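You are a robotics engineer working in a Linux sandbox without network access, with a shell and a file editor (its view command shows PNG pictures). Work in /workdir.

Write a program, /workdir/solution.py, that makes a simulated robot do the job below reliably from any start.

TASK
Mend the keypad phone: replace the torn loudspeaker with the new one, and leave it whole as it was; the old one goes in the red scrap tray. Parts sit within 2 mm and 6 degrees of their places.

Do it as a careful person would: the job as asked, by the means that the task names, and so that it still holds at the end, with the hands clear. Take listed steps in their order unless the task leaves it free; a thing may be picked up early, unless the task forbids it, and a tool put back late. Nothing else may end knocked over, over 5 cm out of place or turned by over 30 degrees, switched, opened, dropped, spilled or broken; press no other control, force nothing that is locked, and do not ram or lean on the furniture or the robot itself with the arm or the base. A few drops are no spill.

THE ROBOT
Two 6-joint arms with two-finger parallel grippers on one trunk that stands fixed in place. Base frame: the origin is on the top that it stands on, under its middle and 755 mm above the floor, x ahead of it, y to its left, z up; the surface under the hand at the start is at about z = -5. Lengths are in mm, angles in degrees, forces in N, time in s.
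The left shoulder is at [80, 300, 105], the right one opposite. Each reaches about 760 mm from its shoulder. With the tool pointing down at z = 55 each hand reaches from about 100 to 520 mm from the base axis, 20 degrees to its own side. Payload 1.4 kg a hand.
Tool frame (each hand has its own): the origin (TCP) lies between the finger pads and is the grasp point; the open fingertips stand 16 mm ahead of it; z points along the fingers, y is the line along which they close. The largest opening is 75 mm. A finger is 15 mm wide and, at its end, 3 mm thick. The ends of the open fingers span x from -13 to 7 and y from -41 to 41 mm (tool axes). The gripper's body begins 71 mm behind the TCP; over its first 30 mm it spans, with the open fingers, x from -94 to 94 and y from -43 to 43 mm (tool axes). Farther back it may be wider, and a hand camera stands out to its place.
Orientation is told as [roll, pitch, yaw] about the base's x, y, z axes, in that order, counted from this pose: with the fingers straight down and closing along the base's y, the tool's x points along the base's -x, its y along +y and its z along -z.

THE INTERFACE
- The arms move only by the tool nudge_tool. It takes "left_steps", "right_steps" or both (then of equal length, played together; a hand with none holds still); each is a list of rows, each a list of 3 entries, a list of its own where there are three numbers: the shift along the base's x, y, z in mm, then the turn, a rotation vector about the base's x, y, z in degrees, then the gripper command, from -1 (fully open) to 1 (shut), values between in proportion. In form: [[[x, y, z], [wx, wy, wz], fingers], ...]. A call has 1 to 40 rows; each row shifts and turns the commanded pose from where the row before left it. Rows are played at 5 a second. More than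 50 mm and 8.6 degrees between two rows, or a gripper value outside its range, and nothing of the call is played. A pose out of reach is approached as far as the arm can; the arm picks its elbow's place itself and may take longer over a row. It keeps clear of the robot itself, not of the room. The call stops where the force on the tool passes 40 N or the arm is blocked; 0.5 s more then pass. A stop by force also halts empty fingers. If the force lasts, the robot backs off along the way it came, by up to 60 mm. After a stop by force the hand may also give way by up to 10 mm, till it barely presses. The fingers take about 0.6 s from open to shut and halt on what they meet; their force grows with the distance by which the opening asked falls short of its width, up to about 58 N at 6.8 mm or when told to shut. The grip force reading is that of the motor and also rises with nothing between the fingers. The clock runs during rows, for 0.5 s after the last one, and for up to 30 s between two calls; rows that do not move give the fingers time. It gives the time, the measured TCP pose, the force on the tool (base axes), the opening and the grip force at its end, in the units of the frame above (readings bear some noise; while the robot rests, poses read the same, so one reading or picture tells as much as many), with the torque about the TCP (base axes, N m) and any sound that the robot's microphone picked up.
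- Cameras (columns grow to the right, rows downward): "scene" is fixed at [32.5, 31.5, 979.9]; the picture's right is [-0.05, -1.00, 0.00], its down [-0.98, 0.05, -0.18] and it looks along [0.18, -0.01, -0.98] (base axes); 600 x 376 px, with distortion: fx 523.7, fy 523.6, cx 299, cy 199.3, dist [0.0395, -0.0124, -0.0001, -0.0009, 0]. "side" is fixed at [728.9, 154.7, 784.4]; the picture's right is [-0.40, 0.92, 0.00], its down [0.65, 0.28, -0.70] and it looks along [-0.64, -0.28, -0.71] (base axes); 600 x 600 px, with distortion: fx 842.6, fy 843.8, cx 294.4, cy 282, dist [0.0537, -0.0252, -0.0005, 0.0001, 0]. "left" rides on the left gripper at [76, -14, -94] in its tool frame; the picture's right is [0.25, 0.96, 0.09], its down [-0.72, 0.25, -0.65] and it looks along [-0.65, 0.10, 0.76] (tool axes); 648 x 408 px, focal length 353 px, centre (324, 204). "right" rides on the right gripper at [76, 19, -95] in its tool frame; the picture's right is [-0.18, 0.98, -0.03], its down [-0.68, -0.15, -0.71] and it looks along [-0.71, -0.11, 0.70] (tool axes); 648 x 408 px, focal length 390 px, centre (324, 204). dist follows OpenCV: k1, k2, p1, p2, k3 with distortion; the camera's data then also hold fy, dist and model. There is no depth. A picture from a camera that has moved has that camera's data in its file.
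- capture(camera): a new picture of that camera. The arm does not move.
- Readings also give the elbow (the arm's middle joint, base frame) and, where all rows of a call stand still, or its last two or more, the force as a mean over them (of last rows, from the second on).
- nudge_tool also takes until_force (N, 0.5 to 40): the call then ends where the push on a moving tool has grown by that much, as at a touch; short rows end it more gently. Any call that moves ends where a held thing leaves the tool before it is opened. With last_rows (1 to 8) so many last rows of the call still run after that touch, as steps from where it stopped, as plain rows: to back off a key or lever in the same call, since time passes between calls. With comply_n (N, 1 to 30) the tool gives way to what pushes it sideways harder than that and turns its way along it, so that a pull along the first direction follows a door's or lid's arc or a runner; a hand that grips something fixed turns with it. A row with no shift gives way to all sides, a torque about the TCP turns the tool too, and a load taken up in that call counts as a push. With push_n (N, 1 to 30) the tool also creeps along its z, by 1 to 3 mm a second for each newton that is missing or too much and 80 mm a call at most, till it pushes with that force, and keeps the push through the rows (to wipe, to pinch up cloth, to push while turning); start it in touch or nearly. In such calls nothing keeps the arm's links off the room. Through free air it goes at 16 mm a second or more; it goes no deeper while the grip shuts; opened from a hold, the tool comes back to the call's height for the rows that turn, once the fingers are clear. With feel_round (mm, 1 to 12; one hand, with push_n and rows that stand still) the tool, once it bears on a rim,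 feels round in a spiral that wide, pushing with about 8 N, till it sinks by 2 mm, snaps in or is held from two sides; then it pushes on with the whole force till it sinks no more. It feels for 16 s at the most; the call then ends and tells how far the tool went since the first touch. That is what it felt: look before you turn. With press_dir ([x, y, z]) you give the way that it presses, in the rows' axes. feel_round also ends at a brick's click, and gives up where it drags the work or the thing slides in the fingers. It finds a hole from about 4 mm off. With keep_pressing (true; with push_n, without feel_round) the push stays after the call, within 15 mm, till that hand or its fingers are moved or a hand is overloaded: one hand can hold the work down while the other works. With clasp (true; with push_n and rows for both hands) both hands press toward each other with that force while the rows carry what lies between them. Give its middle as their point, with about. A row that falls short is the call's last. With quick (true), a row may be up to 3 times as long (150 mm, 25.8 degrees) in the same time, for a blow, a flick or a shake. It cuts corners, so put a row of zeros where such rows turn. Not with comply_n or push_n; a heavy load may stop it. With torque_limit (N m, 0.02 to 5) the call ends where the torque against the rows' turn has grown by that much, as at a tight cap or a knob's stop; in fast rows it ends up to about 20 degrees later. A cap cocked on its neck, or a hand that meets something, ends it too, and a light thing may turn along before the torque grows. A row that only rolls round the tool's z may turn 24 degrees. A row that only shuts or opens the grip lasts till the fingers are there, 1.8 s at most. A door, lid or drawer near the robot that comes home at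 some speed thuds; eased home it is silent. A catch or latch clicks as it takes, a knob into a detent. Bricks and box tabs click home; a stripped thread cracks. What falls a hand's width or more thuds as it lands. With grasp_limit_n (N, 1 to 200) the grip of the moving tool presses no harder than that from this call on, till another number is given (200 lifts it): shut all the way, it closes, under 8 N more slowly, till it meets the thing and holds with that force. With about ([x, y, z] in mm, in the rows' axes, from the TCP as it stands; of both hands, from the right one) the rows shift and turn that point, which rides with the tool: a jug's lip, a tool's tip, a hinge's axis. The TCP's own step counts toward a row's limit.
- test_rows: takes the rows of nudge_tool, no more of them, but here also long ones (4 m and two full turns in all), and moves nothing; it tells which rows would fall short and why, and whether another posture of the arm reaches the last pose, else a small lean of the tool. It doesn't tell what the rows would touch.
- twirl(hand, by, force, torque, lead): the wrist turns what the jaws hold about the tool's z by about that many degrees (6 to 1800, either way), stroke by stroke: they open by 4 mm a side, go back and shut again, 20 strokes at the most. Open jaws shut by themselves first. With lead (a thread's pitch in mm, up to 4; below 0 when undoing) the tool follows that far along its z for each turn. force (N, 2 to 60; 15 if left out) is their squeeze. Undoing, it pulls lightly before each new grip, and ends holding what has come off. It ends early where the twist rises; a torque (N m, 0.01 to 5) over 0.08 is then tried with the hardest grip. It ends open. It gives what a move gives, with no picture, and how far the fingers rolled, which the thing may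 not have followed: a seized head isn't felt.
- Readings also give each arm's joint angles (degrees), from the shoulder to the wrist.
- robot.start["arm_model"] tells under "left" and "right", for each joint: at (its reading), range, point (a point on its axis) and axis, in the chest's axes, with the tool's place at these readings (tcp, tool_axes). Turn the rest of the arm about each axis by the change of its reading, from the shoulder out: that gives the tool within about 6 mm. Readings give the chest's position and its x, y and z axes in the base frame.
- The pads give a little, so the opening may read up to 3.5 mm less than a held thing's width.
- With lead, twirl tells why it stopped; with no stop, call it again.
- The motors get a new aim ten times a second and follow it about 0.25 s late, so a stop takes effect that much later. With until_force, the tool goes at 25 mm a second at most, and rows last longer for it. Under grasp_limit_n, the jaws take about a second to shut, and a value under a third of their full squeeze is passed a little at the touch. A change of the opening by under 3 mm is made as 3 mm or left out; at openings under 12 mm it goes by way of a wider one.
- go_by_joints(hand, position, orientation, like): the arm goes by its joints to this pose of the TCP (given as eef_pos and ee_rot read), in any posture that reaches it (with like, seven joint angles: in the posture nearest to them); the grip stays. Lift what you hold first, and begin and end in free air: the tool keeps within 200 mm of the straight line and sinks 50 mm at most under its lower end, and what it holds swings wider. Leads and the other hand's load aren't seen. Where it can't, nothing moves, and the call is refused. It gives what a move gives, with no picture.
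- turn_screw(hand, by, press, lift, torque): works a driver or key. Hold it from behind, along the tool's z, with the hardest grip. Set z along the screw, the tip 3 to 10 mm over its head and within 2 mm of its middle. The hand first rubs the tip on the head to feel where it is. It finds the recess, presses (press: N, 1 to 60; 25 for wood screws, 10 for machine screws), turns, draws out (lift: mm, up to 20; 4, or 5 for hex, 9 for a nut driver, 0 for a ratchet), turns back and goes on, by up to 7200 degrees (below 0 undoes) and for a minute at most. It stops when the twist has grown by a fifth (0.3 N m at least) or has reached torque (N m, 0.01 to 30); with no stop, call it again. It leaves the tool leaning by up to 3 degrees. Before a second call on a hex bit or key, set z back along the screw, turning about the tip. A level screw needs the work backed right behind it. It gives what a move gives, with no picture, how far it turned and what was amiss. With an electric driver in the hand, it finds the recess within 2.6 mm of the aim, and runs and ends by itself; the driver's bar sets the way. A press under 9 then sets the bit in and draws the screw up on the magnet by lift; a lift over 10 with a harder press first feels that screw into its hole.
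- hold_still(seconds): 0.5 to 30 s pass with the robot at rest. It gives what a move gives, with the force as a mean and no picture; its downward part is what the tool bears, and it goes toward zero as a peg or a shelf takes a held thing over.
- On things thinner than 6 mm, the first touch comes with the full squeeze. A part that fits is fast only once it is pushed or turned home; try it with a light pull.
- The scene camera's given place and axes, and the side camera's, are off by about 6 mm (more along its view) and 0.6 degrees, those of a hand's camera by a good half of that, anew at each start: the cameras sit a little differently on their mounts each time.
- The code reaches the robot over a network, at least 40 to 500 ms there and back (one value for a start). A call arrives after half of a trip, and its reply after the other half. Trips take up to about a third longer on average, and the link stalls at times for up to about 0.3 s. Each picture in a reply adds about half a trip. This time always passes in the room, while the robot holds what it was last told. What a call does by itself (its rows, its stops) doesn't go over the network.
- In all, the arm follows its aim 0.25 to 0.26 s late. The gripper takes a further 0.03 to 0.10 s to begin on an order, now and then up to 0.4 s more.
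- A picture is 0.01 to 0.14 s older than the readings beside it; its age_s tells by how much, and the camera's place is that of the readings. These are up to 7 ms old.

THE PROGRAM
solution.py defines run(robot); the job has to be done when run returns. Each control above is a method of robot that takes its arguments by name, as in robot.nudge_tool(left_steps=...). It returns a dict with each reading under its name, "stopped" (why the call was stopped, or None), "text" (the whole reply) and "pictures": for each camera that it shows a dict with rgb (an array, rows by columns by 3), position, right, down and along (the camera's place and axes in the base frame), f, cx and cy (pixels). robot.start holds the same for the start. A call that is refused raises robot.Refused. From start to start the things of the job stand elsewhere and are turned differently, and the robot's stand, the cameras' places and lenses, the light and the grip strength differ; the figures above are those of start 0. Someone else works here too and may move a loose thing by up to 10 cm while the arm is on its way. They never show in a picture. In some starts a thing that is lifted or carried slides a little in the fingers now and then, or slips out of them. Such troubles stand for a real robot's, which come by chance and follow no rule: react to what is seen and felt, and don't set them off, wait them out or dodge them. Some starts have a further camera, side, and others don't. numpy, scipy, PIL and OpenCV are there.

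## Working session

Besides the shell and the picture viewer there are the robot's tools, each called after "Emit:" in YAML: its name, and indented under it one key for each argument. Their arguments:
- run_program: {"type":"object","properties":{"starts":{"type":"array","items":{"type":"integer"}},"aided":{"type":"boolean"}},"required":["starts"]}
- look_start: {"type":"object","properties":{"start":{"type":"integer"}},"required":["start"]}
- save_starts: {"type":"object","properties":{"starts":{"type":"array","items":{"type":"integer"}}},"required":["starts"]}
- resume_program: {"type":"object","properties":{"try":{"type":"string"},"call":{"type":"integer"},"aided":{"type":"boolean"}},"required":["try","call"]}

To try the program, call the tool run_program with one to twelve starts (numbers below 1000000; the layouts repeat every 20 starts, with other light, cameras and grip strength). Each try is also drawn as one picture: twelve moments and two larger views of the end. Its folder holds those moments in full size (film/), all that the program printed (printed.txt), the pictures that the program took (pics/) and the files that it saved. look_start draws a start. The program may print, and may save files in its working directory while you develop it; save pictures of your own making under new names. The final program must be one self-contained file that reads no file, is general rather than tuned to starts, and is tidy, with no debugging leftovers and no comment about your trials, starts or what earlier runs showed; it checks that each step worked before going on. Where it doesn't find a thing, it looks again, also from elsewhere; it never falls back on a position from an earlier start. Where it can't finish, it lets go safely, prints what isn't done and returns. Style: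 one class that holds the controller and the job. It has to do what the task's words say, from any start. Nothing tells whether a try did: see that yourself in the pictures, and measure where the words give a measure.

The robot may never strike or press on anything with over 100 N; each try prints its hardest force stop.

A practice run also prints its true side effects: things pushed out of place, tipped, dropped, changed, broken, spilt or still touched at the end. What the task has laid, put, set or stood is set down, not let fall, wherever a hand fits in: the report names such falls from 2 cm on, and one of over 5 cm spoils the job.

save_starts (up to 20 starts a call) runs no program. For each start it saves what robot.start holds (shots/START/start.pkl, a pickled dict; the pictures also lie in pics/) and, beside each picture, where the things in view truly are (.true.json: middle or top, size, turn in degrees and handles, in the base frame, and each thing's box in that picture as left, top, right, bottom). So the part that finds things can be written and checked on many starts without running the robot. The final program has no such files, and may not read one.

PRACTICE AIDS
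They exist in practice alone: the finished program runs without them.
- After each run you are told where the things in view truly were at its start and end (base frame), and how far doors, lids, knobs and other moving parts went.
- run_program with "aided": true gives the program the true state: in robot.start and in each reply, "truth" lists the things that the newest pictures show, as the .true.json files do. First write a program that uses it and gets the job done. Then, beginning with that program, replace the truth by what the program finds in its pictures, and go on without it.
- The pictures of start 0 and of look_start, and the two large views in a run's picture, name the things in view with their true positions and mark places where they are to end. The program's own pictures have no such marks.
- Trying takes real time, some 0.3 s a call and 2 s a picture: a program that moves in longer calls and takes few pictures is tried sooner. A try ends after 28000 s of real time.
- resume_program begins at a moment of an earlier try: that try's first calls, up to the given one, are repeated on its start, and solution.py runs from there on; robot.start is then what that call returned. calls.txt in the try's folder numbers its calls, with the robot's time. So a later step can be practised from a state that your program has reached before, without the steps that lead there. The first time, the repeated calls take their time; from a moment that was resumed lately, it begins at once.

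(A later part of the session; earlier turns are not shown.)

View /workdir/view/side.png

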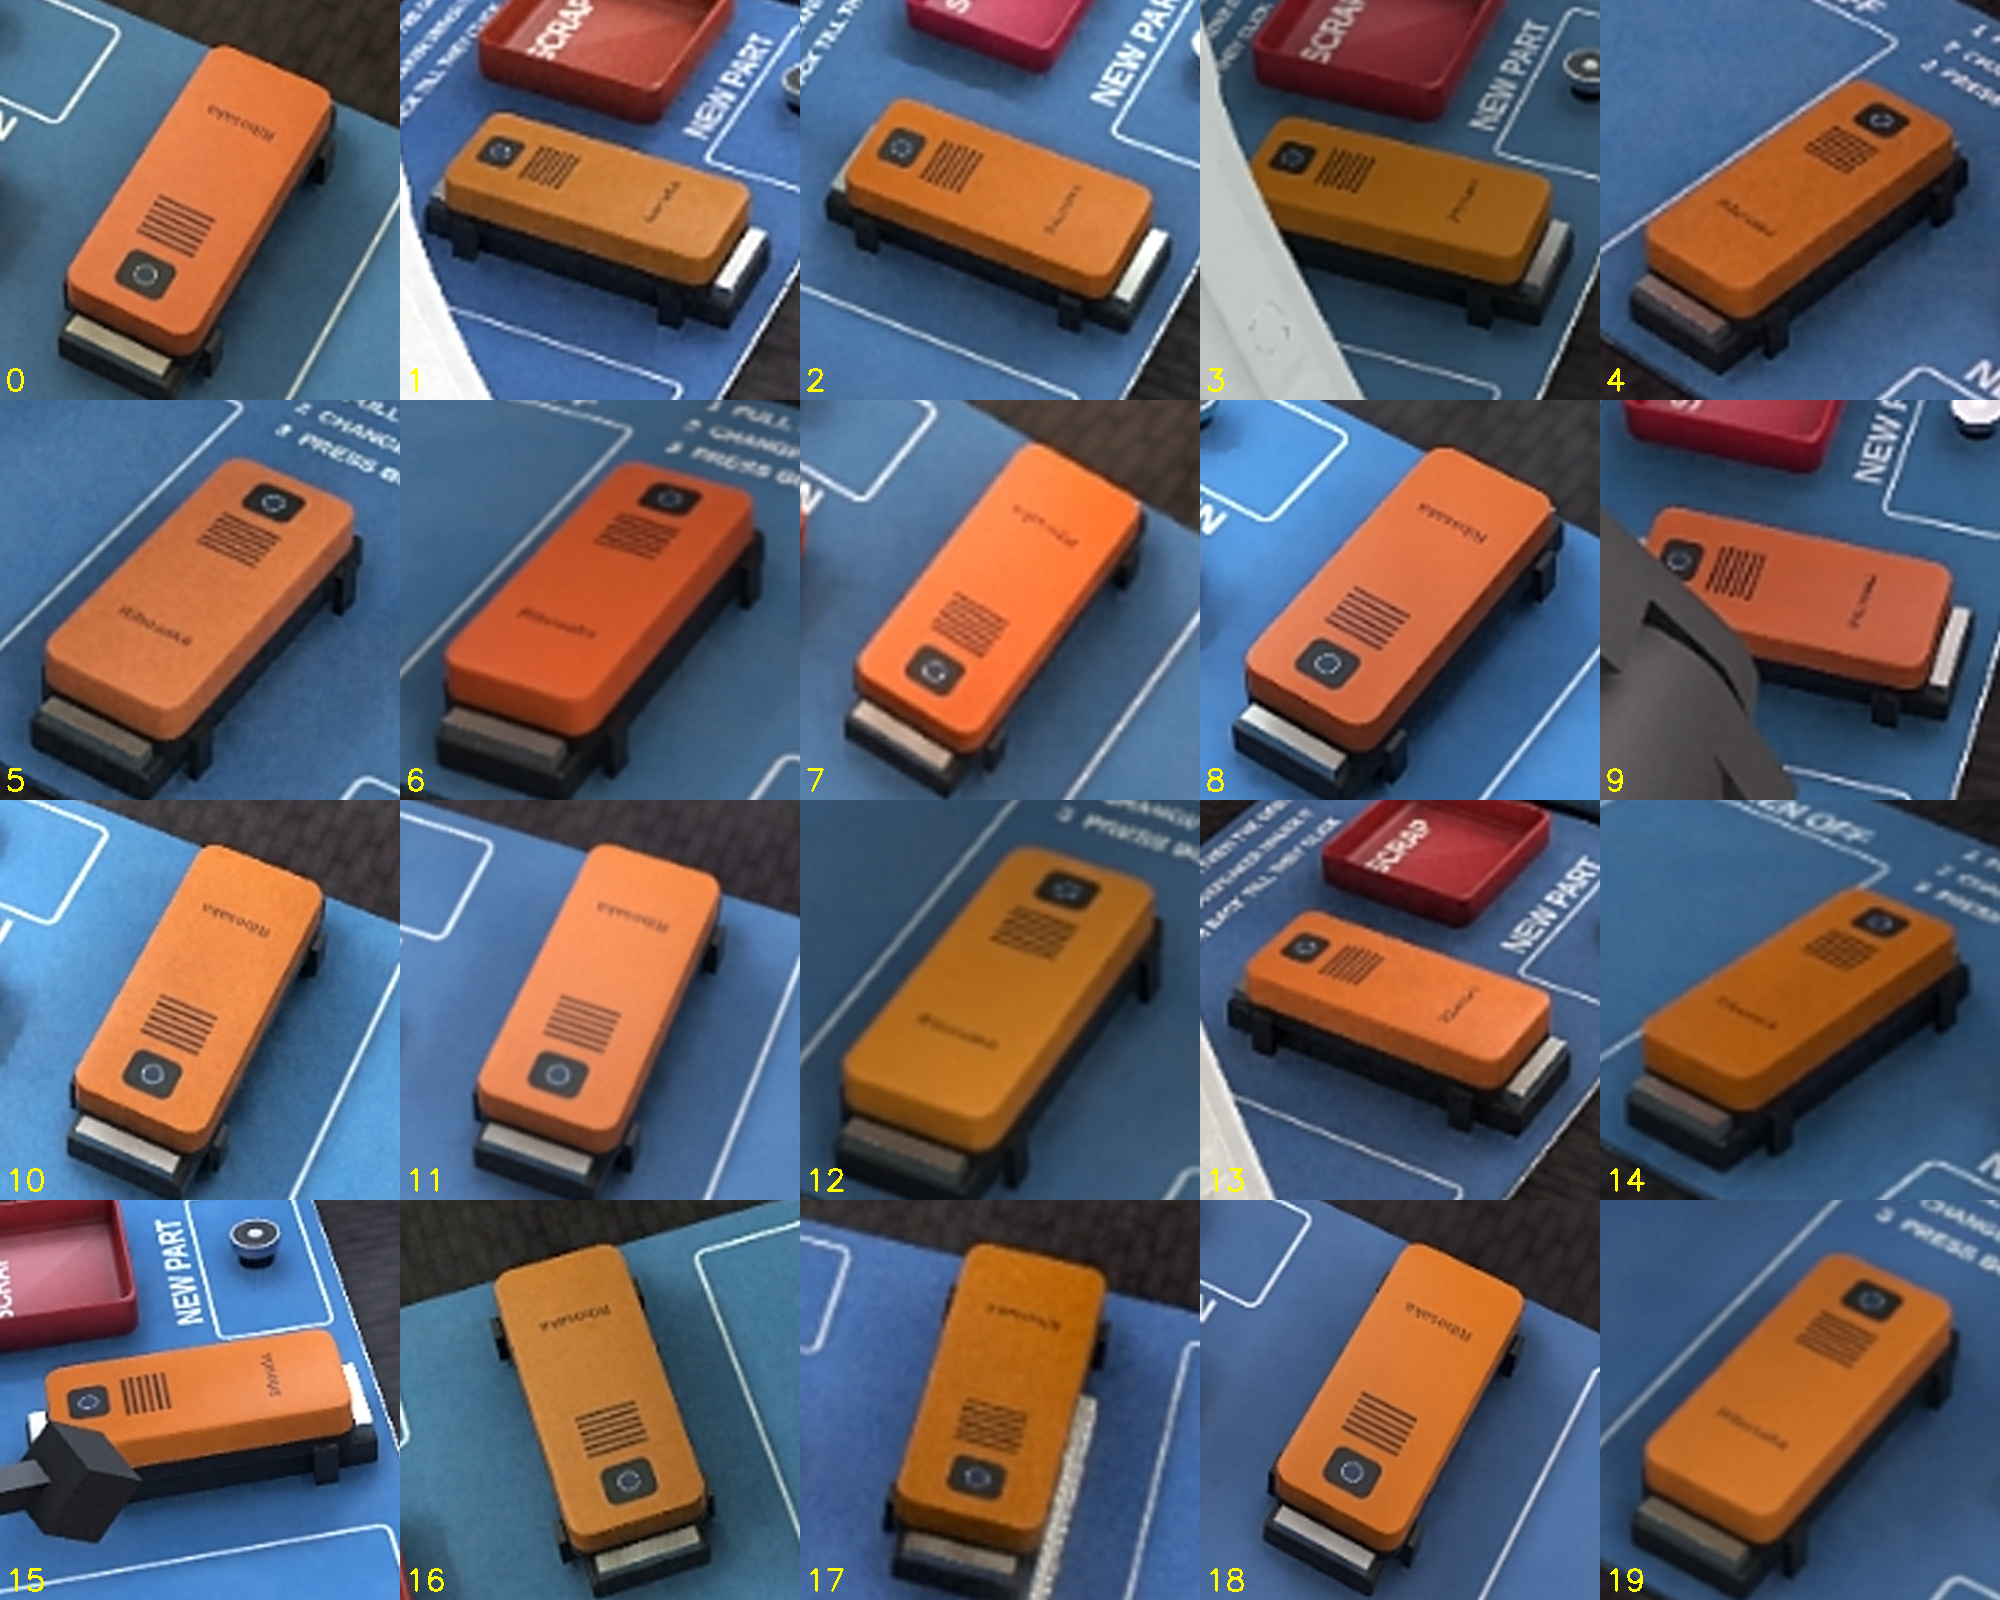

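View /workdir/view/sc9.png

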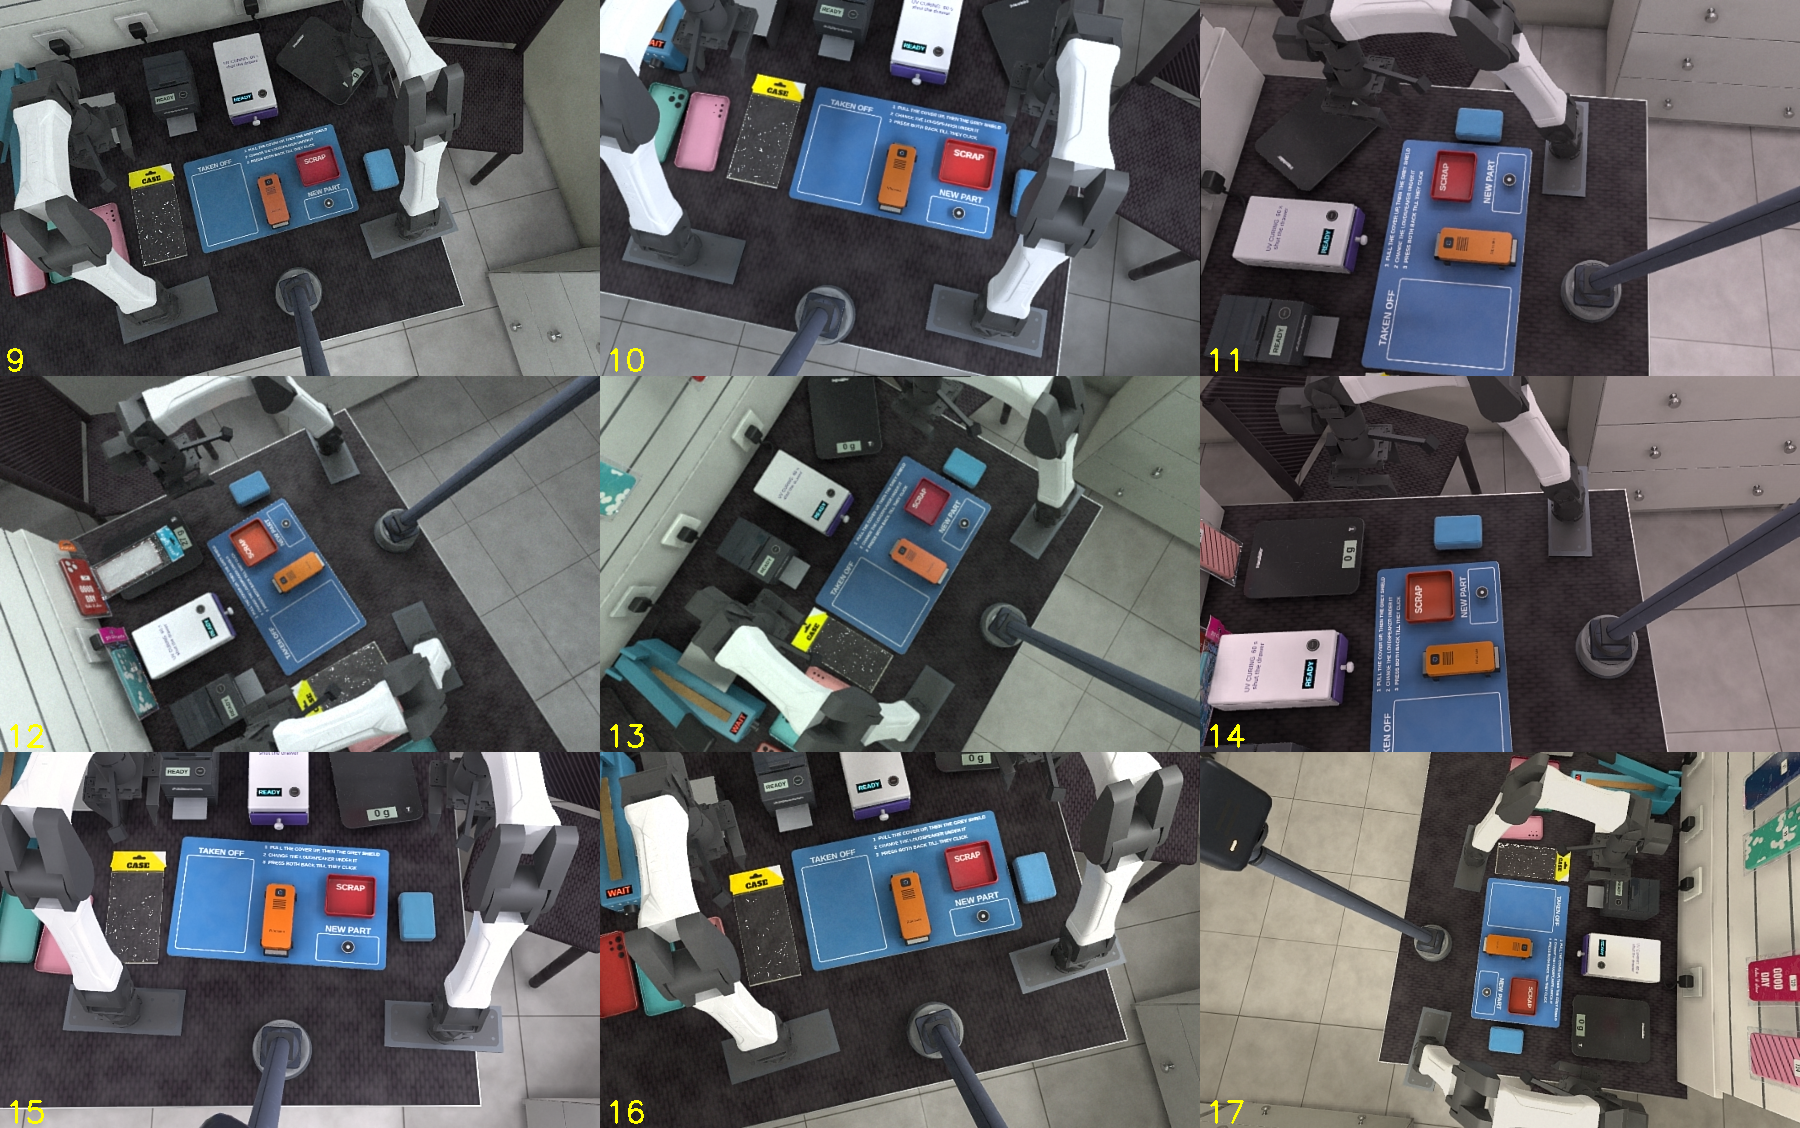

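```bash
cd /workdir; python3 -c "
import json,pickle,cv2,numpy as np
from scipy.spatial.transform import Rotation as R
np.set_printoptions(precision=3,suppress=True,linewidth=200)
D=np.diag([-1,1,-1.])
for i in range(20):
  s=pickle.load(open(f'shots/{i}/start.pkl','rb'))
  for h in ('right','left'):
    Rt=R.from_euler('xyz',s[h+'_ee_rot'],degrees=True).as_matrix()@D
    p=s['pictures'][h]
    print(i,h,s[h+'_eef_pos'],s[h+'_ee_rot'],(Rt.T@(p['position']-s[h+'_eef_pos'])).round(1),Rt.T@p['along'],Rt.T@p['right'])
"
```

```text
0 right [397.0, -296.6, 117.4] [0.3, 2.3, 0.1] [ 75.8  17.6 -95.9] [-0.705 -0.107  0.702] [-0.184  0.982 -0.035]
0 left [396.3, 296.8, 109.5] [-0.2, 1.5, 0.1] [ 77.1 -14.3 -94. ] [-0.648  0.099  0.755] [0.252 0.964 0.09 ]
1 right [397.6, -297.0, 117.5] [0.2, 2.1, -0.1] [ 75.6  17.2 -96.9] [-0.626 -0.06   0.777] [-0.226  0.968 -0.107]
1 left [398.7, 297.3, 108.9] [-0.1, 1.1, 0.1] [ 84.8 -20.9 -99. ] [-0.711  0.095  0.697] [0.192 0.979 0.063]
2 right [397.1, -296.8, 117.9] [0.2, 2.2, -0.1] [ 78.7  18.9 -98.1] [-0.606 -0.17   0.777] [-0.172  0.982  0.081]
2 left [396.5, 296.9, 109.9] [-0.2, 1.6, 0.1] [ 85.8 -11.5 -99.9] [-0.613  0.097  0.784] [0.178 0.984 0.017]
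3 right [397.5, -296.3, 117.4] [0.3, 2.2, 0.1] [ 83.2  10.7 -99.1] [-0.582 -0.093  0.808] [-0.166  0.986 -0.006]
3 left [397.1, 296.6, 109.4] [-0.3, 1.3, 0.0] [ 75.4 -22.  -94.1] [-0.652  0.109  0.75 ] [0.196 0.98  0.028]
4 right [397.2, -296.9, 117.8] [0.2, 2.2, -0.1] [ 79.5  16.9 -99.7] [-0.663 -0.092  0.742] [-0.222  0.972 -0.078]
4 left [397.5, 296.7, 115.6] [-0.2, 1.3, 0.1] [ 78.9 -10.8 -93.9] [-0.59  0.11  0.8 ] [0.263 0.963 0.062]
5 right [397.1, -296.3, 116.8] [0.3, 2.3, 0.0] [ 85.8  14.  -98. ] [-0.683 -0.073  0.726] [-0.085  0.996  0.021]
5 left [397.2, 295.9, 108.9] [-0.4, 1.4, -0.1] [ 85.  -12.4 -98.1] [-0.675  0.101  0.731] [0.179 0.983 0.029]
6 right [397.3, -296.9, 117.1] [0.2, 2.2, 0.0] [ 82.6   9.4 -97.7] [-0.684 -0.122  0.719] [-0.229  0.972 -0.053]
6 left [398.4, 296.3, 109.0] [-0.4, 1.2, 0.0] [ 81.9 -14.  -95.5] [-0.596  0.091  0.798] [0.199 0.979 0.037]
7 right [397.4, -297.2, 117.5] [0.1, 2.2, -0.2] [ 80.2  19.9 -95.5] [-0.699 -0.158  0.697] [-0.251  0.968 -0.031]
7 left [395.9, 297.3, 109.3] [0.0, 1.7, 0.2] [ 81.6 -13.9 -96.2] [-0.671  0.182  0.718] [ 0.222  0.974 -0.039]
8 right [396.8, -296.3, 117.8] [0.3, 2.2, 0.1] [ 78.2  11.  -97.7] [-0.666 -0.14   0.733] [-0.277  0.958 -0.069]
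8 left [397.0, 296.5, 109.5] [-0.3, 1.5, 0.0] [ 84.6 -23.2 -95.5] [-0.626  0.12   0.771] [ 0.183  0.983 -0.004]
9 right [398.0, -297.2, 116.5] [0.2, 2.1, 0.0] [  82.4   16.1 -100.3] [-0.615 -0.164  0.771] [-0.217  0.976  0.035]
9 left [396.1, 296.5, 109.1] [-0.3, 1.7, 0.0] [ 81.1 -17.9 -98.2] [-0.609  0.138  0.781] [ 0.15   0.987 -0.058]
10 right [396.9, -296.2, 117.5] [0.3, 2.3, 0.0] [ 81.    9.  -98.9] [-0.694 -0.162  0.701] [-0.206  0.978  0.022]
10 left [398.4, 296.5, 108.2] [-0.2, 1.2, 0.0] [ 84.  -16.7 -94.9] [-0.664  0.176  0.726] [ 0.212  0.976 -0.042]
11 right [396.5, -297.0, 117.8] [0.1, 2.3, 0.7] [ 76.9  17.2 -98.1] [-0.654 -0.181  0.735] [-0.157  0.982  0.103]
11 left [396.8, 296.3, 109.9] [-0.2, 1.5, 0.0] [ 86.5 -16.4 -96.3] [-0.648  0.102  0.755] [0.178 0.984 0.02 ]
12 right [397.8, -296.6, 115.7] [0.1, 2.2, -0.6] [ 82.8  10.9 -97.4] [-0.68  -0.148  0.718] [-0.255  0.966 -0.043]
12 left [397.3, 296.3, 99.7] [-0.4, 1.3, 0.0] [ 80.9 -12.8 -95. ] [-0.668  0.115  0.736] [0.25  0.965 0.076]
13 right [395.5, -297.0, 118.6] [0.3, 2.6, 0.2] [ 79.2  13.8 -99.5] [-0.628 -0.116  0.769] [-0.248  0.967 -0.056]
13 left [397.2, 297.0, 110.1] [-0.1, 1.4, 0.1] [ 79.2 -17.3 -97.4] [-0.697  0.169  0.697] [ 0.192  0.98  -0.046]
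14 right [396.1, -297.1, 118.2] [0.1, 2.5, -0.1] [ 77.   15.3 -98.3] [-0.639 -0.177  0.749] [-0.171  0.982  0.086]
14 left [396.9, 296.5, 110.0] [-0.3, 1.4, 0.0] [ 84.6 -23.3 -98. ] [-0.579  0.164  0.799] [ 0.264  0.965 -0.007]
15 right [397.3, -296.4, 117.5] [0.3, 2.2, 0.1] [ 83.2  17.9 -95.9] [-0.67  -0.116  0.733] [-0.122  0.991  0.046]
15 left [395.9, 296.7, 109.7] [-0.2, 1.7, 0.0] [ 81.9 -17.6 -97. ] [-0.683  0.126  0.719] [ 0.148  0.988 -0.033]
16 right [397.7, -296.3, 117.8] [0.2, 2.0, -0.1] [ 78.6   8.8 -97.1] [-0.695 -0.115  0.71 ] [-0.163  0.987  0.   ]
16 left [396.4, 296.8, 109.9] [-0.2, 1.5, 0.1] [ 82.8 -20.5 -97.2] [-0.587  0.174  0.791] [0.304 0.953 0.015]
17 right [398.3, -296.1, 117.3] [0.3, 1.9, 0.0] [ 78.6  11.4 -98.3] [-0.609 -0.162  0.777] [-0.21   0.977  0.038]
17 left [398.7, 296.4, 115.8] [-0.3, 1.0, 0.0] [ 87.5 -12.7 -97.6] [-0.692  0.201  0.693] [ 0.171  0.979 -0.113]
18 right [397.3, -296.9, 116.6] [0.2, 2.3, -0.2] [ 78.7  11.6 -94.4] [-0.578 -0.142  0.803] [-0.226  0.974  0.01 ]
18 left [396.7, 296.2, 108.8] [-0.3, 1.6, 0.0] [ 82.3 -18.  -97.8] [-0.654  0.149  0.741] [0.267 0.963 0.042]
19 right [397.5, -296.2, 116.2] [0.3, 2.2, 0.0] [ 80.6  18.8 -99. ] [-0.673 -0.149  0.724] [-0.228  0.974 -0.011]
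19 left [397.6, 296.0, 107.5] [-0.4, 1.3, 0.0] [ 86.9 -14.3 -97.5] [-0.687  0.183  0.703] [0.261 0.965 0.004]
```

```bash
cd /workdir; cat > solution.py <<'EOF'
import numpy as np, pickle, os, sys
from scipy.spatial.transform import Rotation as R
def run(robot):
    print(os.getcwd(), os.listdir('.'), sys.path, os.path.exists('/workdir/dev'))
    print([a for a in dir(robot) if not a.startswith('_')])
    s=robot.start
    print(s.keys())
    T={t['name']:t for t in (s['truth']['things'] if isinstance(s['truth'],dict) else s['truth'])}
    c=np.array(T['back cover']['centre']); yaw=T['back cover']['yaw']+90
    p=np.array(s['right_eef_pos'])
    tgt=c+[0,0,110]
    n=12
    r=robot.nudge_tool(right_steps=[[list((tgt-p)/n),[0,-2.3/n,yaw/n],-1]]*n)
    print(tgt); print(r['text']); print(r.keys(), r['pictures'].keys())
    print(r['truth'])
    for k in range(2):
        r=robot.nudge_tool(right_steps=[[[0,0,0],[0,0,0],-1]]*2)
        print(r['right_eef_pos'],r['right_ee_rot'],r['right_ft_force'],r['clock'],r['pictures'].keys())
    r=robot.capture(camera='right'); print(r['text'])
    for d in ([0,0,-30],[0,0,-30],[1,0,0],[1,0,0],[1,0,0],[-1,0,0],[-1,0,0],[-1,0,0],[0,1,0],[0,1,0],[0,1,0],[0,-1,0],[0,-1,0],[0,-1,0],[0,-1,0],[0,-1,0],[0,0,1],[0,0,1],[0,0,1],[0,0,1],[0,0,1]):
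        r=robot.nudge_tool(right_steps=[[d,[0,0,0],-1]])
        print(d,r['right_eef_pos'],r['right_ee_rot'],r['right_ft_force'],r['right_joint angles'],r['clock'])
    r=robot.capture(camera='right')
    r=robot.capture(camera='side')
EOF
```

```text
(no output)
```

Emit:
run_program:
  starts: [0]
  aided: true

```text
start 0: the program ran to its end; ended at 22 s after 27 calls; force stops 0; side effects: none; picture: runs/002_start0/film.png
truly, at the start (base frame, mm): new loudspeaker middle [205.0, -163.0, 11.0], turned -94.0 degrees; phone body middle [257.0, -40.0, 21.0], turned -94.0 degrees; back cover middle [257.0, -40.0, 28.0], turned -94.0 degrees; red scrap tray top [301.0, -170.0, 5.0], turned -94.0 degrees; parcel scale tare button middle [475.0, -275.0, 14.0], slid to -0.0 (shut 0.0, open 2.0); bare phone case middle [332.0, 355.0, 1.0], turned -90.0 degrees; empty yellow-topped sleeve middle [316.0, 244.0, -4.0]; sponge middle [256.0, -308.0, 11.0]; scrap tray middle [301.0, -170.0, 12.0], turned -94.0 degrees; sealer time dial middle [421.0, 482.0, 29.0], turned to -45.0 degrees (shut -45.0, open 45.0); parcel scale middle [575.0, -295.0, 4.0], turned -134.0 degrees; bare phone case middle [308.0, 465.0, 1.0], turned -96.0 degrees; curing lamp start key middle [518.0, -89.0, 58.0], slid to -0.0 (shut 0.0, open 2.0); sealer arm middle [579.0, 470.0, 147.0], turned to -20.0 degrees (shut -20.0, open 0.0); heat sealer middle [583.0, 382.0, 52.0], turned -94.0 degrees; print key middle [563.0, 93.0, 78.0], slid to -0.0 (shut 0.0, open 2.0)
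truly, at the end (base frame, mm): new loudspeaker middle [205.0, -163.0, 11.0], turned -94.0 degrees; phone body middle [257.0, -40.0, 21.0], turned -94.0 degrees; back cover middle [257.0, -40.0, 28.0], turned -94.0 degrees; red scrap tray top [301.0, -170.0, 5.0], turned -94.0 degrees; repair board middle [296.0, -43.0, 7.0], turned -94.0 degrees; bare phone case middle [332.0, 355.0, 1.0], turned -90.0 degrees; empty yellow-topped sleeve middle [316.0, 244.0, -4.0]; scrap tray middle [301.0, -170.0, 12.0], turned -94.0 degrees; sealer time dial middle [421.0, 482.0, 29.0], turned to -45.0 degrees (shut -45.0, open 45.0); bare phone case middle [308.0, 465.0, 1.0], turned -96.0 degrees; sealer arm middle [579.0, 470.0, 147.0], turned to -20.0 degrees (shut -20.0, open 0.0); heat sealer middle [583.0, 382.0, 52.0], turned -94.0 degrees; print key middle [563.0, 93.0, 78.0], slid to -0.0 (shut 0.0, open 2.0); curing lamp start key middle [518.0, -89.0, 58.0], slid to -0.0 (shut 0.0, open 2.0); sponge middle [256.0, -308.0, 11.0]; label printer middle [584.0, 119.0, 36.0], turned -94.0 degrees
truly, parts that move: parcel scale tare button slides from 0 (shut) to 2 (open) mm: -0 at the start, -0 to -0 on the way, -0 at the end; sealer time dial turns from -45 (shut) to 45 (open) degrees: -45 at the start, -45 to -45 on the way, -45 at the end; curing lamp start key slides from 0 (shut) to 2 (open) mm: -0 at the start, -0 to -0 on the way, -0 at the end; sealer arm turns from -20 (shut) to 0 (open) degrees: -20 at the start, -20 to -20 on the way, -20 at the end; print key slides from 0 (shut) to 2 (open) mm: -0 at the start, -0 to -0 on the way, -0 at the end
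] [0.7, 0.5, -3.6] [-1.4, -2.1, -0.7] 4.0 dict_keys([])
[257.1, -42.0, 136.6] [0.7, 0.5, -3.6] [-1.5, -2.2, -1.9] 4.9 dict_keys([])
taken
[0, 0, -30] [256.9, -40.1, 110.4] [0.7, 0.2, -3.8] [5.4, 4.3, 3.1] [46.6, 17.3, 0.0, 88.0, 74.3, 89.4, 50.3] 5.9
[0, 0, -30] [255.9, -39.6, 79.8] [0.6, 0.0, -3.7] [2.7, 1.0, 3.5] [46.9, 17.7, 0.0, 94.3, 67.4, 89.6, 50.6] 6.7
[1, 0, 0] [255.9, -39.7, 79.5] [0.6, 0.0, -3.7] [0.1, -0.2, 1.3] [46.8, 17.7, 0.0, 94.4, 67.4, 89.6, 50.5] 7.5
[1, 0, 0] [255.9, -39.9, 79.2] [0.5, 0.0, -3.7] [-0.2, -1.9, -0.1] [46.8, 17.8, 0.0, 94.4, 67.4, 89.6, 50.5] 8.2
[1, 0, 0] [257.2, -40.3, 78.5] [0.6, 0.1, -3.9] [2.3, 3.1, 1.4] [46.6, 17.9, 0.0, 94.4, 67.3, 89.5, 50.5] 9.0
[-1, 0, 0] [256.4, -39.9, 78.3] [0.5, 0.1, -3.8] [-1.3, -1.0, -0.4] [46.8, 17.9, 0.0, 94.4, 67.4, 89.6, 50.6] 9.8
[-1, 0, 0] [256.3, -40.1, 78.2] [0.5, 0.1, -3.8] [1.8, 2.2, 1.3] [46.8, 17.9, 0.0, 94.5, 67.4, 89.6, 50.5] 10.6
[-1, 0, 0] [256.3, -40.2, 78.1] [0.4, 0.2, -3.8] [1.2, 1.5, 1.5] [46.8, 17.9, 0.0, 94.5, 67.4, 89.6, 50.5] 11.4
[0, 1, 0] [255.4, -39.8, 78.3] [0.4, 0.2, -3.8] [0.0, 0.3, -0.4] [46.9, 17.9, 0.0, 94.4, 67.4, 89.6, 50.7] 12.1
[0, 1, 0] [255.3, -39.3, 78.3] [0.4, 0.2, -3.8] [-1.4, -1.8, -1.5] [46.9, 18.0, 0.0, 94.4, 67.4, 89.6, 50.7] 12.9
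[0, 1, 0] [255.3, -38.8, 77.8] [0.4, 0.2, -3.8] [-0.8, -1.9, -0.6] [47.0, 18.1, 0.0, 94.4, 67.4, 89.6, 50.8] 13.7
[0, -1, 0] [256.2, -39.3, 78.1] [0.5, 0.1, -3.8] [2.1, 1.3, 1.2] [46.9, 18.0, 0.0, 94.4, 67.3, 89.6, 50.7] 14.4
[0, -1, 0] [256.0, -39.2, 78.0] [0.5, 0.1, -3.8] [-0.6, 0.3, -0.4] [46.9, 18.0, 0.0, 94.4, 67.3, 89.6, 50.7] 15.2
[0, -1, 0] [256.1, -39.9, 77.9] [0.4, 0.2, -3.9] [1.6, 1.7, 1.1] [46.8, 18.0, 0.0, 94.5, 67.3, 89.6, 50.7] 16.0
[0, -1, 0] [256.2, -40.3, 77.5] [0.3, 0.2, -3.9] [0.4, 1.5, 0.9] [46.7, 18.0, 0.0, 94.6, 67.3, 89.6, 50.7] 16.8
[0, -1, 0] [256.5, -41.5, 76.5] [0.3, 0.3, -3.9] [1.2, 1.4, 0.1] [46.5, 18.0, 0.0, 94.8, 67.2, 89.6, 50.5] 17.5
[0, 0, 1] [256.3, -41.5, 76.9] [0.3, 0.3, -3.9] [0.4, 1.5, 0.3] [46.6, 17.9, 0.0, 94.8, 67.3, 89.6, 50.5] 18.3
[0, 0, 1] [255.3, -41.7, 77.3] [0.1, 0.4, -3.9] [-0.7, -0.4, -0.8] [46.7, 17.9, 0.0, 94.7, 67.5, 89.6, 50.5] 19.1
[0, 0, 1] [255.8, -42.4, 77.9] [0.2, 0.4, -3.9] [1.3, 2.4, -1.7] [46.5, 17.8, 0.0, 94.7, 67.6, 89.6, 50.5] 19.9
[0, 0, 1] [255.6, -42.2, 78.7] [0.1, 0.4, -3.9] [-0.6, 0.6, -2.0] [46.6, 17.9, 0.0, 94.4, 67.9, 89.6, 50.5] 20.6
[0, 0, 1] [255.9, -41.6, 79.7] [0.2, 0.3, -3.9] [0.4, -0.3, -1.6] [46.6, 17.9, 0.0, 94.3, 67.9, 89.6, 50.5] 21.4
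```

```bash
cd /workdir; ls -R runs | head -60; cut -c1-1500 runs/002_start0/printed.txt | head -40; cat runs/002_start0/calls.txt | head
```

```text
runs:
002_start0

runs/002_start0:
calls.txt
film
film.png
pics
printed.txt
solution.py

runs/002_start0/film:
00_0s.png
01_0s.png
02_6s.png
03_6s.png
04_6s.png
05_11s.png
06_11s.png
07_17s.png
08_17s.png
09_17s.png
10_22s.png
11_22s.png

runs/002_start0/pics:
000_left.json
000_left.png
000_right.json
000_right.png
000_scene.json
000_scene.png
000_side.json
000_side.png
004_right.json
004_right.png
029_right.json
029_right.png
030_side.json
030_side.png
['Refused', 'start']
dict_keys(['stopped', 'text', 'clock', 'left_eef_pos', 'left_ee_rot', 'left_ft_force', 'left_moment', 'left_finger_gap', 'left_grasp_force', 'left_joint angles', 'left_elbow', 'right_eef_pos', 'right_ee_rot', 'right_ft_force', 'right_moment', 'right_finger_gap', 'right_grasp_force', 'right_joint angles', 'right_elbow', 'chest position', 'chest axes', 'truth', 'pictures', 'arm_model'])
[257. -40. 138.]
clock: 3.0
left_eef_pos: [396.3, 296.6, 109.4]
left_ee_rot: [-0.2, 1.5, 0.0]
left_ft_force: [-0.4, 0.3, 0.5]
left_moment: [0.0, 0.01, 0.02]
left_finger_gap: 74.9
left_grasp_force: 0.1
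left_joint angles: [0.4, 25.7, 0.0, 76.8, 79.0, 89.8, 0.5]
left_elbow: [195.1, 299.0, 342.9]
right_eef_pos: [257.1, -42.1, 136.6]
right_ee_rot: [0.6, 0.5, -3.7]
right_ft_force: [-2.6, -3.4, -2.1]
right_moment: [0.08, -0.03, 0.06]
right_finger_gap: 74.9
right_grasp_force: 0.1
right_joint angles: [46.3, 17.4, 0.0, 81.9, 80.5, 89.2, 50.0]
right_elbow: [128.0, -229.2, 356.7]
right joints allow a turn about the tool's z of: [60.0, -180.0]
chest position: [0.1, -0.1, 105.1]
chest axes: [[1.0, 0.0, 0.0], [0.0, 1.0, 0.0], [0.0, 0.0, 1.0]]
dict_keys(['stopped', 'text', 'clock', 'left_eef_pos', 'left_ee_rot', 'left_ft_force', 'left_moment', 'left_finger_gap', 'left_grasp_force', 'left_joint angles', 'left_elbow', 'right_eef_pos', 'right_ee_rot', 'right_ft_force', 'right_moment', 'right_finger_gap', 'right_grasp_force', 'right_joint angles', 'right_elbow', "right joints allow a turn about the tool's z of", 'chest position', 'chest axes', 'truth', 'pictures']) dict_keys([])
[{'name': 'new loudspeaker', 'centre': [205.0, -163.0, 11.0], 'size': [22.0, 22.0, 7.0], 'yaw': -94.0, 'tilt': 0, 'foot_top_z': [8.0, 15.0]}, {'name': 'phone body', 'centre': [257.0, -40.0, 21.0], 'size': [50.0, 116.0, 14.0], 'yaw': -94.0, 'tilt': 0, 'foot_top_z': [14.0, 28.0]}, {'name': 'back cover', 'centre': [257.0, -40.0, 28.0], 'size': [50.0, 116.0, 14.0], 'yaw': -94.0, 'tilt': 0, 'foot_top_z': [21.0, 35.0]}, {'name': 'red scrap tray', 'top': [301.0, -170.0, 5.0], 'size': [95.0, 76.0], 'yaw': -94.0}, {'name': 'repair board', 'centre': [296.0, -43.0, 7.0], 'size': [393.0, 234.0, 24.0], 'yaw': -94.0, 'tilt': 0, 'foot_top_z': [-5.0, 19.0]}, {'name': 'bare phone case', 'centre': [332.0, 355.0, 1.0], 'size': [80.0, 164.0, 11.0], 'yaw': -90.0, 'tilt': 0, 'foot_top_z': [-5.0, 6.0]}, {'name': 'empty yellow-topped sleeve',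 'centre': [316.0, 244.0, -4.0], 'corners': [[438.0, 182.0, -4.0], [446.0, 288.0, -4.0], [212.0, 305.0, -4.0], [204.0, 199.0, -4.0]], 'top_z': -2.0}, {'name': 'scrap tray', 'centre': [301.0, -170.0, 12.0], 'size': [102.0, 81.0, 23.0], 'yaw': -94.0, 'tilt': 0, 'foot_top_z': [1.0, 24.0]}, {'name': 'sealer time dial', 'centre': [421.0, 482.0, 29.0], 'handles': [[419.0, 482.0, 29.0]], 'moves': 'turns', 'axis': [1.0, -0.07, 0.0], 'pivot': [429.0, 481.0, 29.0], 'now': -45.0, 'shut_open': [-45.0, 45.0]}, {'name': 'bare phone case', 'centre': [308.0, 465.0, 1.0], 'size': [80.0, 164.0, 11.0], 'yaw': -96.0, 'tilt': 0, 'foot_top_z': [-5.0, 6.0]}, {'name': 'sealer arm', 'ce
[257.1, -42.0, 136.6] [0.7, 0.5, -3.6] [-1.4, -2.1, -0.7] 4.0 dict_keys([])
[257.1, -42.0, 136.6] [0.7, 0.5, -3.6] [-1.5, -2.2, -1.9] 4.9 dict_keys([])
taken
[0, 0, -30] [256.9, -40.1, 110.4] [0.7, 0.2, -3.8] [5.4, 4.3, 3.1] [46.6, 17.3, 0.0, 88.0, 74.3, 89.4, 50.3] 5.9
[0, 0, -30] [255.9, -39.6, 79.8] [0.6, 0.0, -3.7] [2.7, 1.0, 3.5] [46.9, 17.7, 0.0, 94.3, 67.4, 89.6, 50.6] 6.7
[1, 0, 0] [255.9, -39.7, 79.5] [0.6, 0.0, -3.7] [0.1, -0.2, 1.3] [46.8, 17.7, 0.0, 94.4, 67.4, 89.6, 50.5] 7.5
[1, 0, 0] [255.9, -39.9, 79.2] [0.5, 0.0, -3.7] [-0.2, -1.9, -0.1] [46.8, 17.8, 0.0, 94.4, 67.4, 89.6, 50.5] 8.2
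[1, 0, 0] [257.2, -40.3, 78.5] [0.6, 0.1, -3.9] [2.3, 3.1, 1.4] [46.6, 17.9, 0.0, 94.4, 67.3, 89.5, 50.5] 9.0
[-1, 0, 0] [256.4, -39.9, 78.3] [0.5, 0.1, -3.8] [-1.3, -1.0, -0.4] [46.8, 17.9, 0.0, 94.4, 67.4, 89.6, 50.6] 9.8
[-1, 0, 0] [256.3, -40.1, 78.2] [0.5, 0.1, -3.8] [1.8, 2.2, 1.3] [46.8, 17.9, 0.0, 94.5, 67.4, 89.6, 50.5] 10.6
[-1, 0, 0] [256.3, -40.2, 78.1] [0.4, 0.2, -3.8] [1.2, 1.5, 1.5] [46.8, 17.9, 0.0, 94.5, 67.4, 89.6, 50.5] 11.4
[0, 1, 0] [255.4, -39.8, 78.3] [0.4, 0.2, -3.8] [0.0, 0.3, -0.4] [46.9, 17.9, 0.0, 94.4, 67.4, 89.6, 50.7] 12.1
[0, 1, 0] [255.3, -39.3, 78.3] [0.4, 0.2, -3.8] [-1.4, -1.8, -1.5] [46.9, 18.0, 0.0, 94.4, 67.4, 89.6, 50.7] 12.9
[0, 1, 0] [255.3, -38.8, 77.8] [0.4, 0.2, -3.8] [-0.8, -1.9, -0.6] [47.0, 18.1, 0.0, 94.4, 67.4, 89.6, 50.8] 13.7
1 3.0 s nudge_tool
2 4.0 s nudge_tool
3 4.9 s nudge_tool
4 5.0 s capture
5 5.9 s nudge_tool
6 6.7 s nudge_tool
7 7.5 s nudge_tool
8 8.2 s nudge_tool
9 9.0 s nudge_tool
10 9.8 s nudge_tool
```

View /workdir/runs/002_start0/film.png

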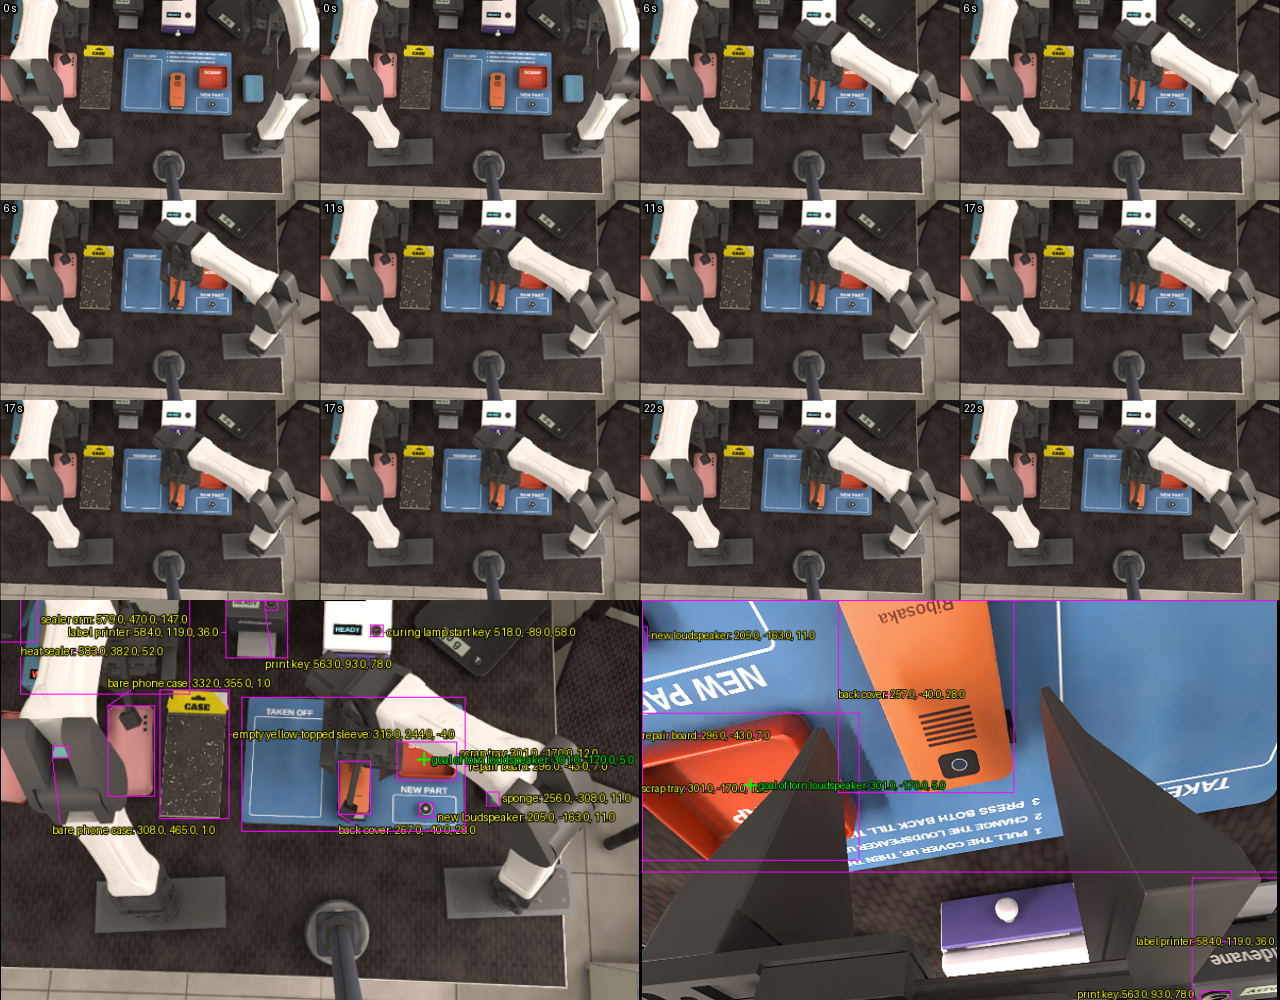

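```bash
cd /workdir; cat > dev/util.py <<'EOF'
import json,pickle,cv2,numpy as np
from scipy.spatial.transform import Rotation as Rot
np.set_printoptions(precision=2,suppress=True,linewidth=200)
D=np.diag([-1,1,-1.])
def load(path):
    p=json.load(open(path+'.json')); p={k:(np.array(v) if isinstance(v,list) else v) for k,v in p.items()}
    p['rgb']=cv2.imread(path+'.png')[:,:,::-1].copy(); return p
def proj(p,X):
    Rm=np.array([p['right'],p['down'],p['along']]); c=(np.asarray(X,float)-p['position'])@Rm.T
    return np.stack([c[...,0]/c[...,2]*p['f']+p['cx'],c[...,1]/c[...,2]*p['f']+p['cy']],-1)
def Rz(d): return Rot.from_euler('z',d,degrees=True).as_matrix()
def up(rgb,s=2): return cv2.resize(rgb[:,:,::-1],None,fx=s,fy=s,interpolation=cv2.INTER_CUBIC)
def poly(im,uv,s=2,col=(0,255,0),closed=True):
    cv2.polylines(im,[np.round(((np.asarray(uv)+.5)*s-.5)*16).astype(np.int32)],closed,col,1,cv2.LINE_AA,4)
def grid(ims,n):
    ims=list(ims); ims+= [ims[0]*0]*(-len(ims)%n)
    return np.vstack([np.hstack(ims[j:j+n]) for j in range(0,len(ims),n)])
EOF
cd dev; python3 -c "
from util import *
o=[]
for n in ('004_right','029_right'):
  p=load('../runs/002_start0/pics/'+n); im=up(p['rgb'],1.5)
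  B=np.array([[58,25,0],[-58,25,0],[-58,-25,0],[58,-25,0.]])@Rz(-4).T+[257,-40,35]
  poly(im,proj(p,B),1.5)
  B=np.array([[117,196,0],[-40,196,0],[-40,-196,0],[117,-196,0.]])@Rz(-4).T+[296,-43,1]
  poly(im,proj(p,B),1.5)
  o.append(im)
cv2.imwrite('../view/a.png',grid(o,2))
"
```

```text
(no output)
```

View /workdir/view/a.png

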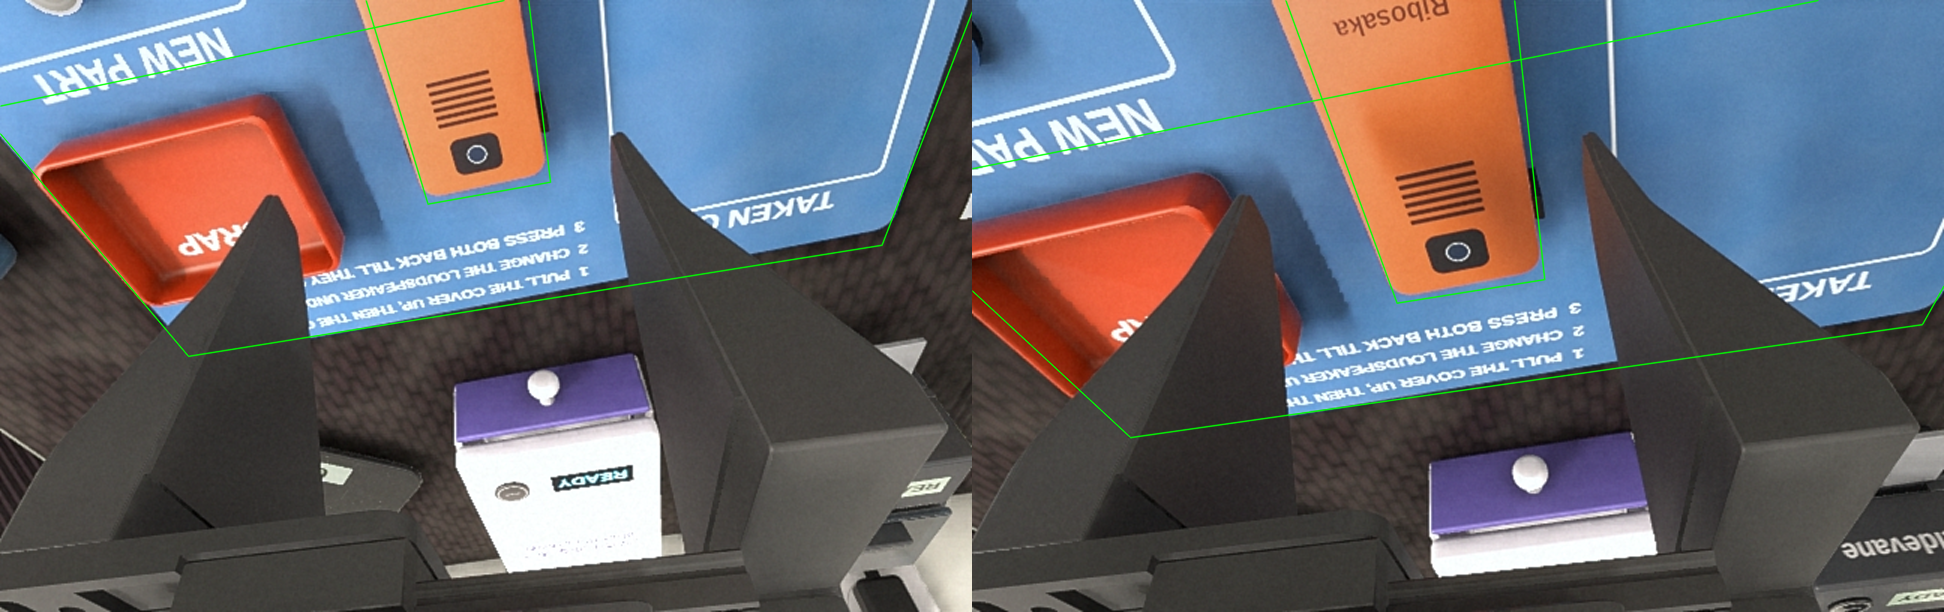

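```bash
cd /workdir; cat > dev/ex.py <<'EOF'
from util import *
class Ex:
    def __init__(s,robot):
        s.robot=robot; s.r=robot.start; s.n=0; s.log=[]
        s.g={h:(-1 if s.r[h+'_finger_gap']>72 else 1) for h in ('left','right')}
        s.cp={h:s.pos(h) for h in s.g}; s.cr={h:s.rot(h) for h in s.g}
        s.T={}; s.truth()
    def truth(s,r=None):
        for t in (r or s.r).get('truth',[]): s.T[t['name']]=t
    def pos(s,h): return np.array(s.r[h+'_eef_pos'])
    def rot(s,h): return Rot.from_euler('xyz',s.r[h+'_ee_rot'],degrees=True)
    def say(s,h,tag=''):
        r=s.r
        extra=[l for l in r['text'].split('\n') if not l.startswith(('left','right','chest','clock'))]
        print(tag,'t',r['clock'],'cmd',s.cp[h].round(1),'at',r[h+'_eef_pos'],r[h+'_ee_rot'],'F',r[h+'_ft_force'],'gap',r[h+'_finger_gap'],r[h+'_grasp_force'],r['stopped'],extra)
    def go(s,h,p=None,e=None,g=None,v=25,tag='',wait=0,**kw):
        if g is not None: s.g[h]=g
        p=s.cp[h] if p is None else np.array(p,float)
        R=s.cr[h] if e is None else Rot.from_euler('xyz',e,degrees=True)
        w=(R*s.cr[h].inv()).as_rotvec(degrees=True); d=p-s.cp[h]
        n=int(min(40-wait,max(1,np.ceil(np.linalg.norm(d)/v),np.ceil(np.linalg.norm(w)/5))))
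        rows=[[list(d/n),list(w/n),s.g[h]]]*n+[[[0,0,0],[0,0,0],s.g[h]]]*wait
        s.r=s.robot.nudge_tool(**{h+'_steps':rows},**kw); s.cp[h]=p; s.cr[h]=R; s.truth(); s.say(h,tag)
    def by(s,h,d,**kw): s.go(h,s.cp[h]+d,**kw)
    def look(s,*cams):
        for c in cams:
            r=s.robot.capture(camera=c); s.truth(r)
            s.log.append((c,r,s.r)); pickle.dump(s.log,open('log.pkl','wb'))
    def show(s,*names):
        for n,t in s.T.items():
            if any(k in n for k in names): print('   ',t)
EOF
cat > solution.py <<'EOF'
import sys; sys.path.insert(0,'/workdir/dev')
from ex import *
def run(robot):
    e=Ex(robot)
    c=np.array(e.T['back cover']['centre']); yaw=e.T['back cover']['yaw']+90
    h='left'
    e.go(h,c+[-50,0,90],[0,0,yaw]); e.look(h)
    e.go(h,c+[0,0,50],[0,0,yaw]); e.look(h)
    e.go(h,c+[0,0,16],v=8); e.look(h,'side')
    e.go(h,g=1,grasp_limit_n=30,wait=5); e.look(h,'side')
    for k in range(8):
        e.by(h,[0,0,3],wait=2); e.show('back cover')
    e.look(h,'side')
    e.by(h,[0,0,40],v=10); e.look(h)
    e.by(h,[0,200,30],v=15); e.look(h,'side','scene')
    e.show('cover','shield','speaker','phone b','batt')
    h='right'
    e.go(h,c+[-50,0,70],[0,0,yaw]); e.look(h)
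    e.go(h,c+[-20,0,40],[0,0,yaw]); e.look(h)
    e.go(h,c+[10,0,40],[0,30,yaw]); e.look(h)
    print(list(e.T))
    print(e.log[-1][1].keys())
EOF
```

```text
(no output)
```

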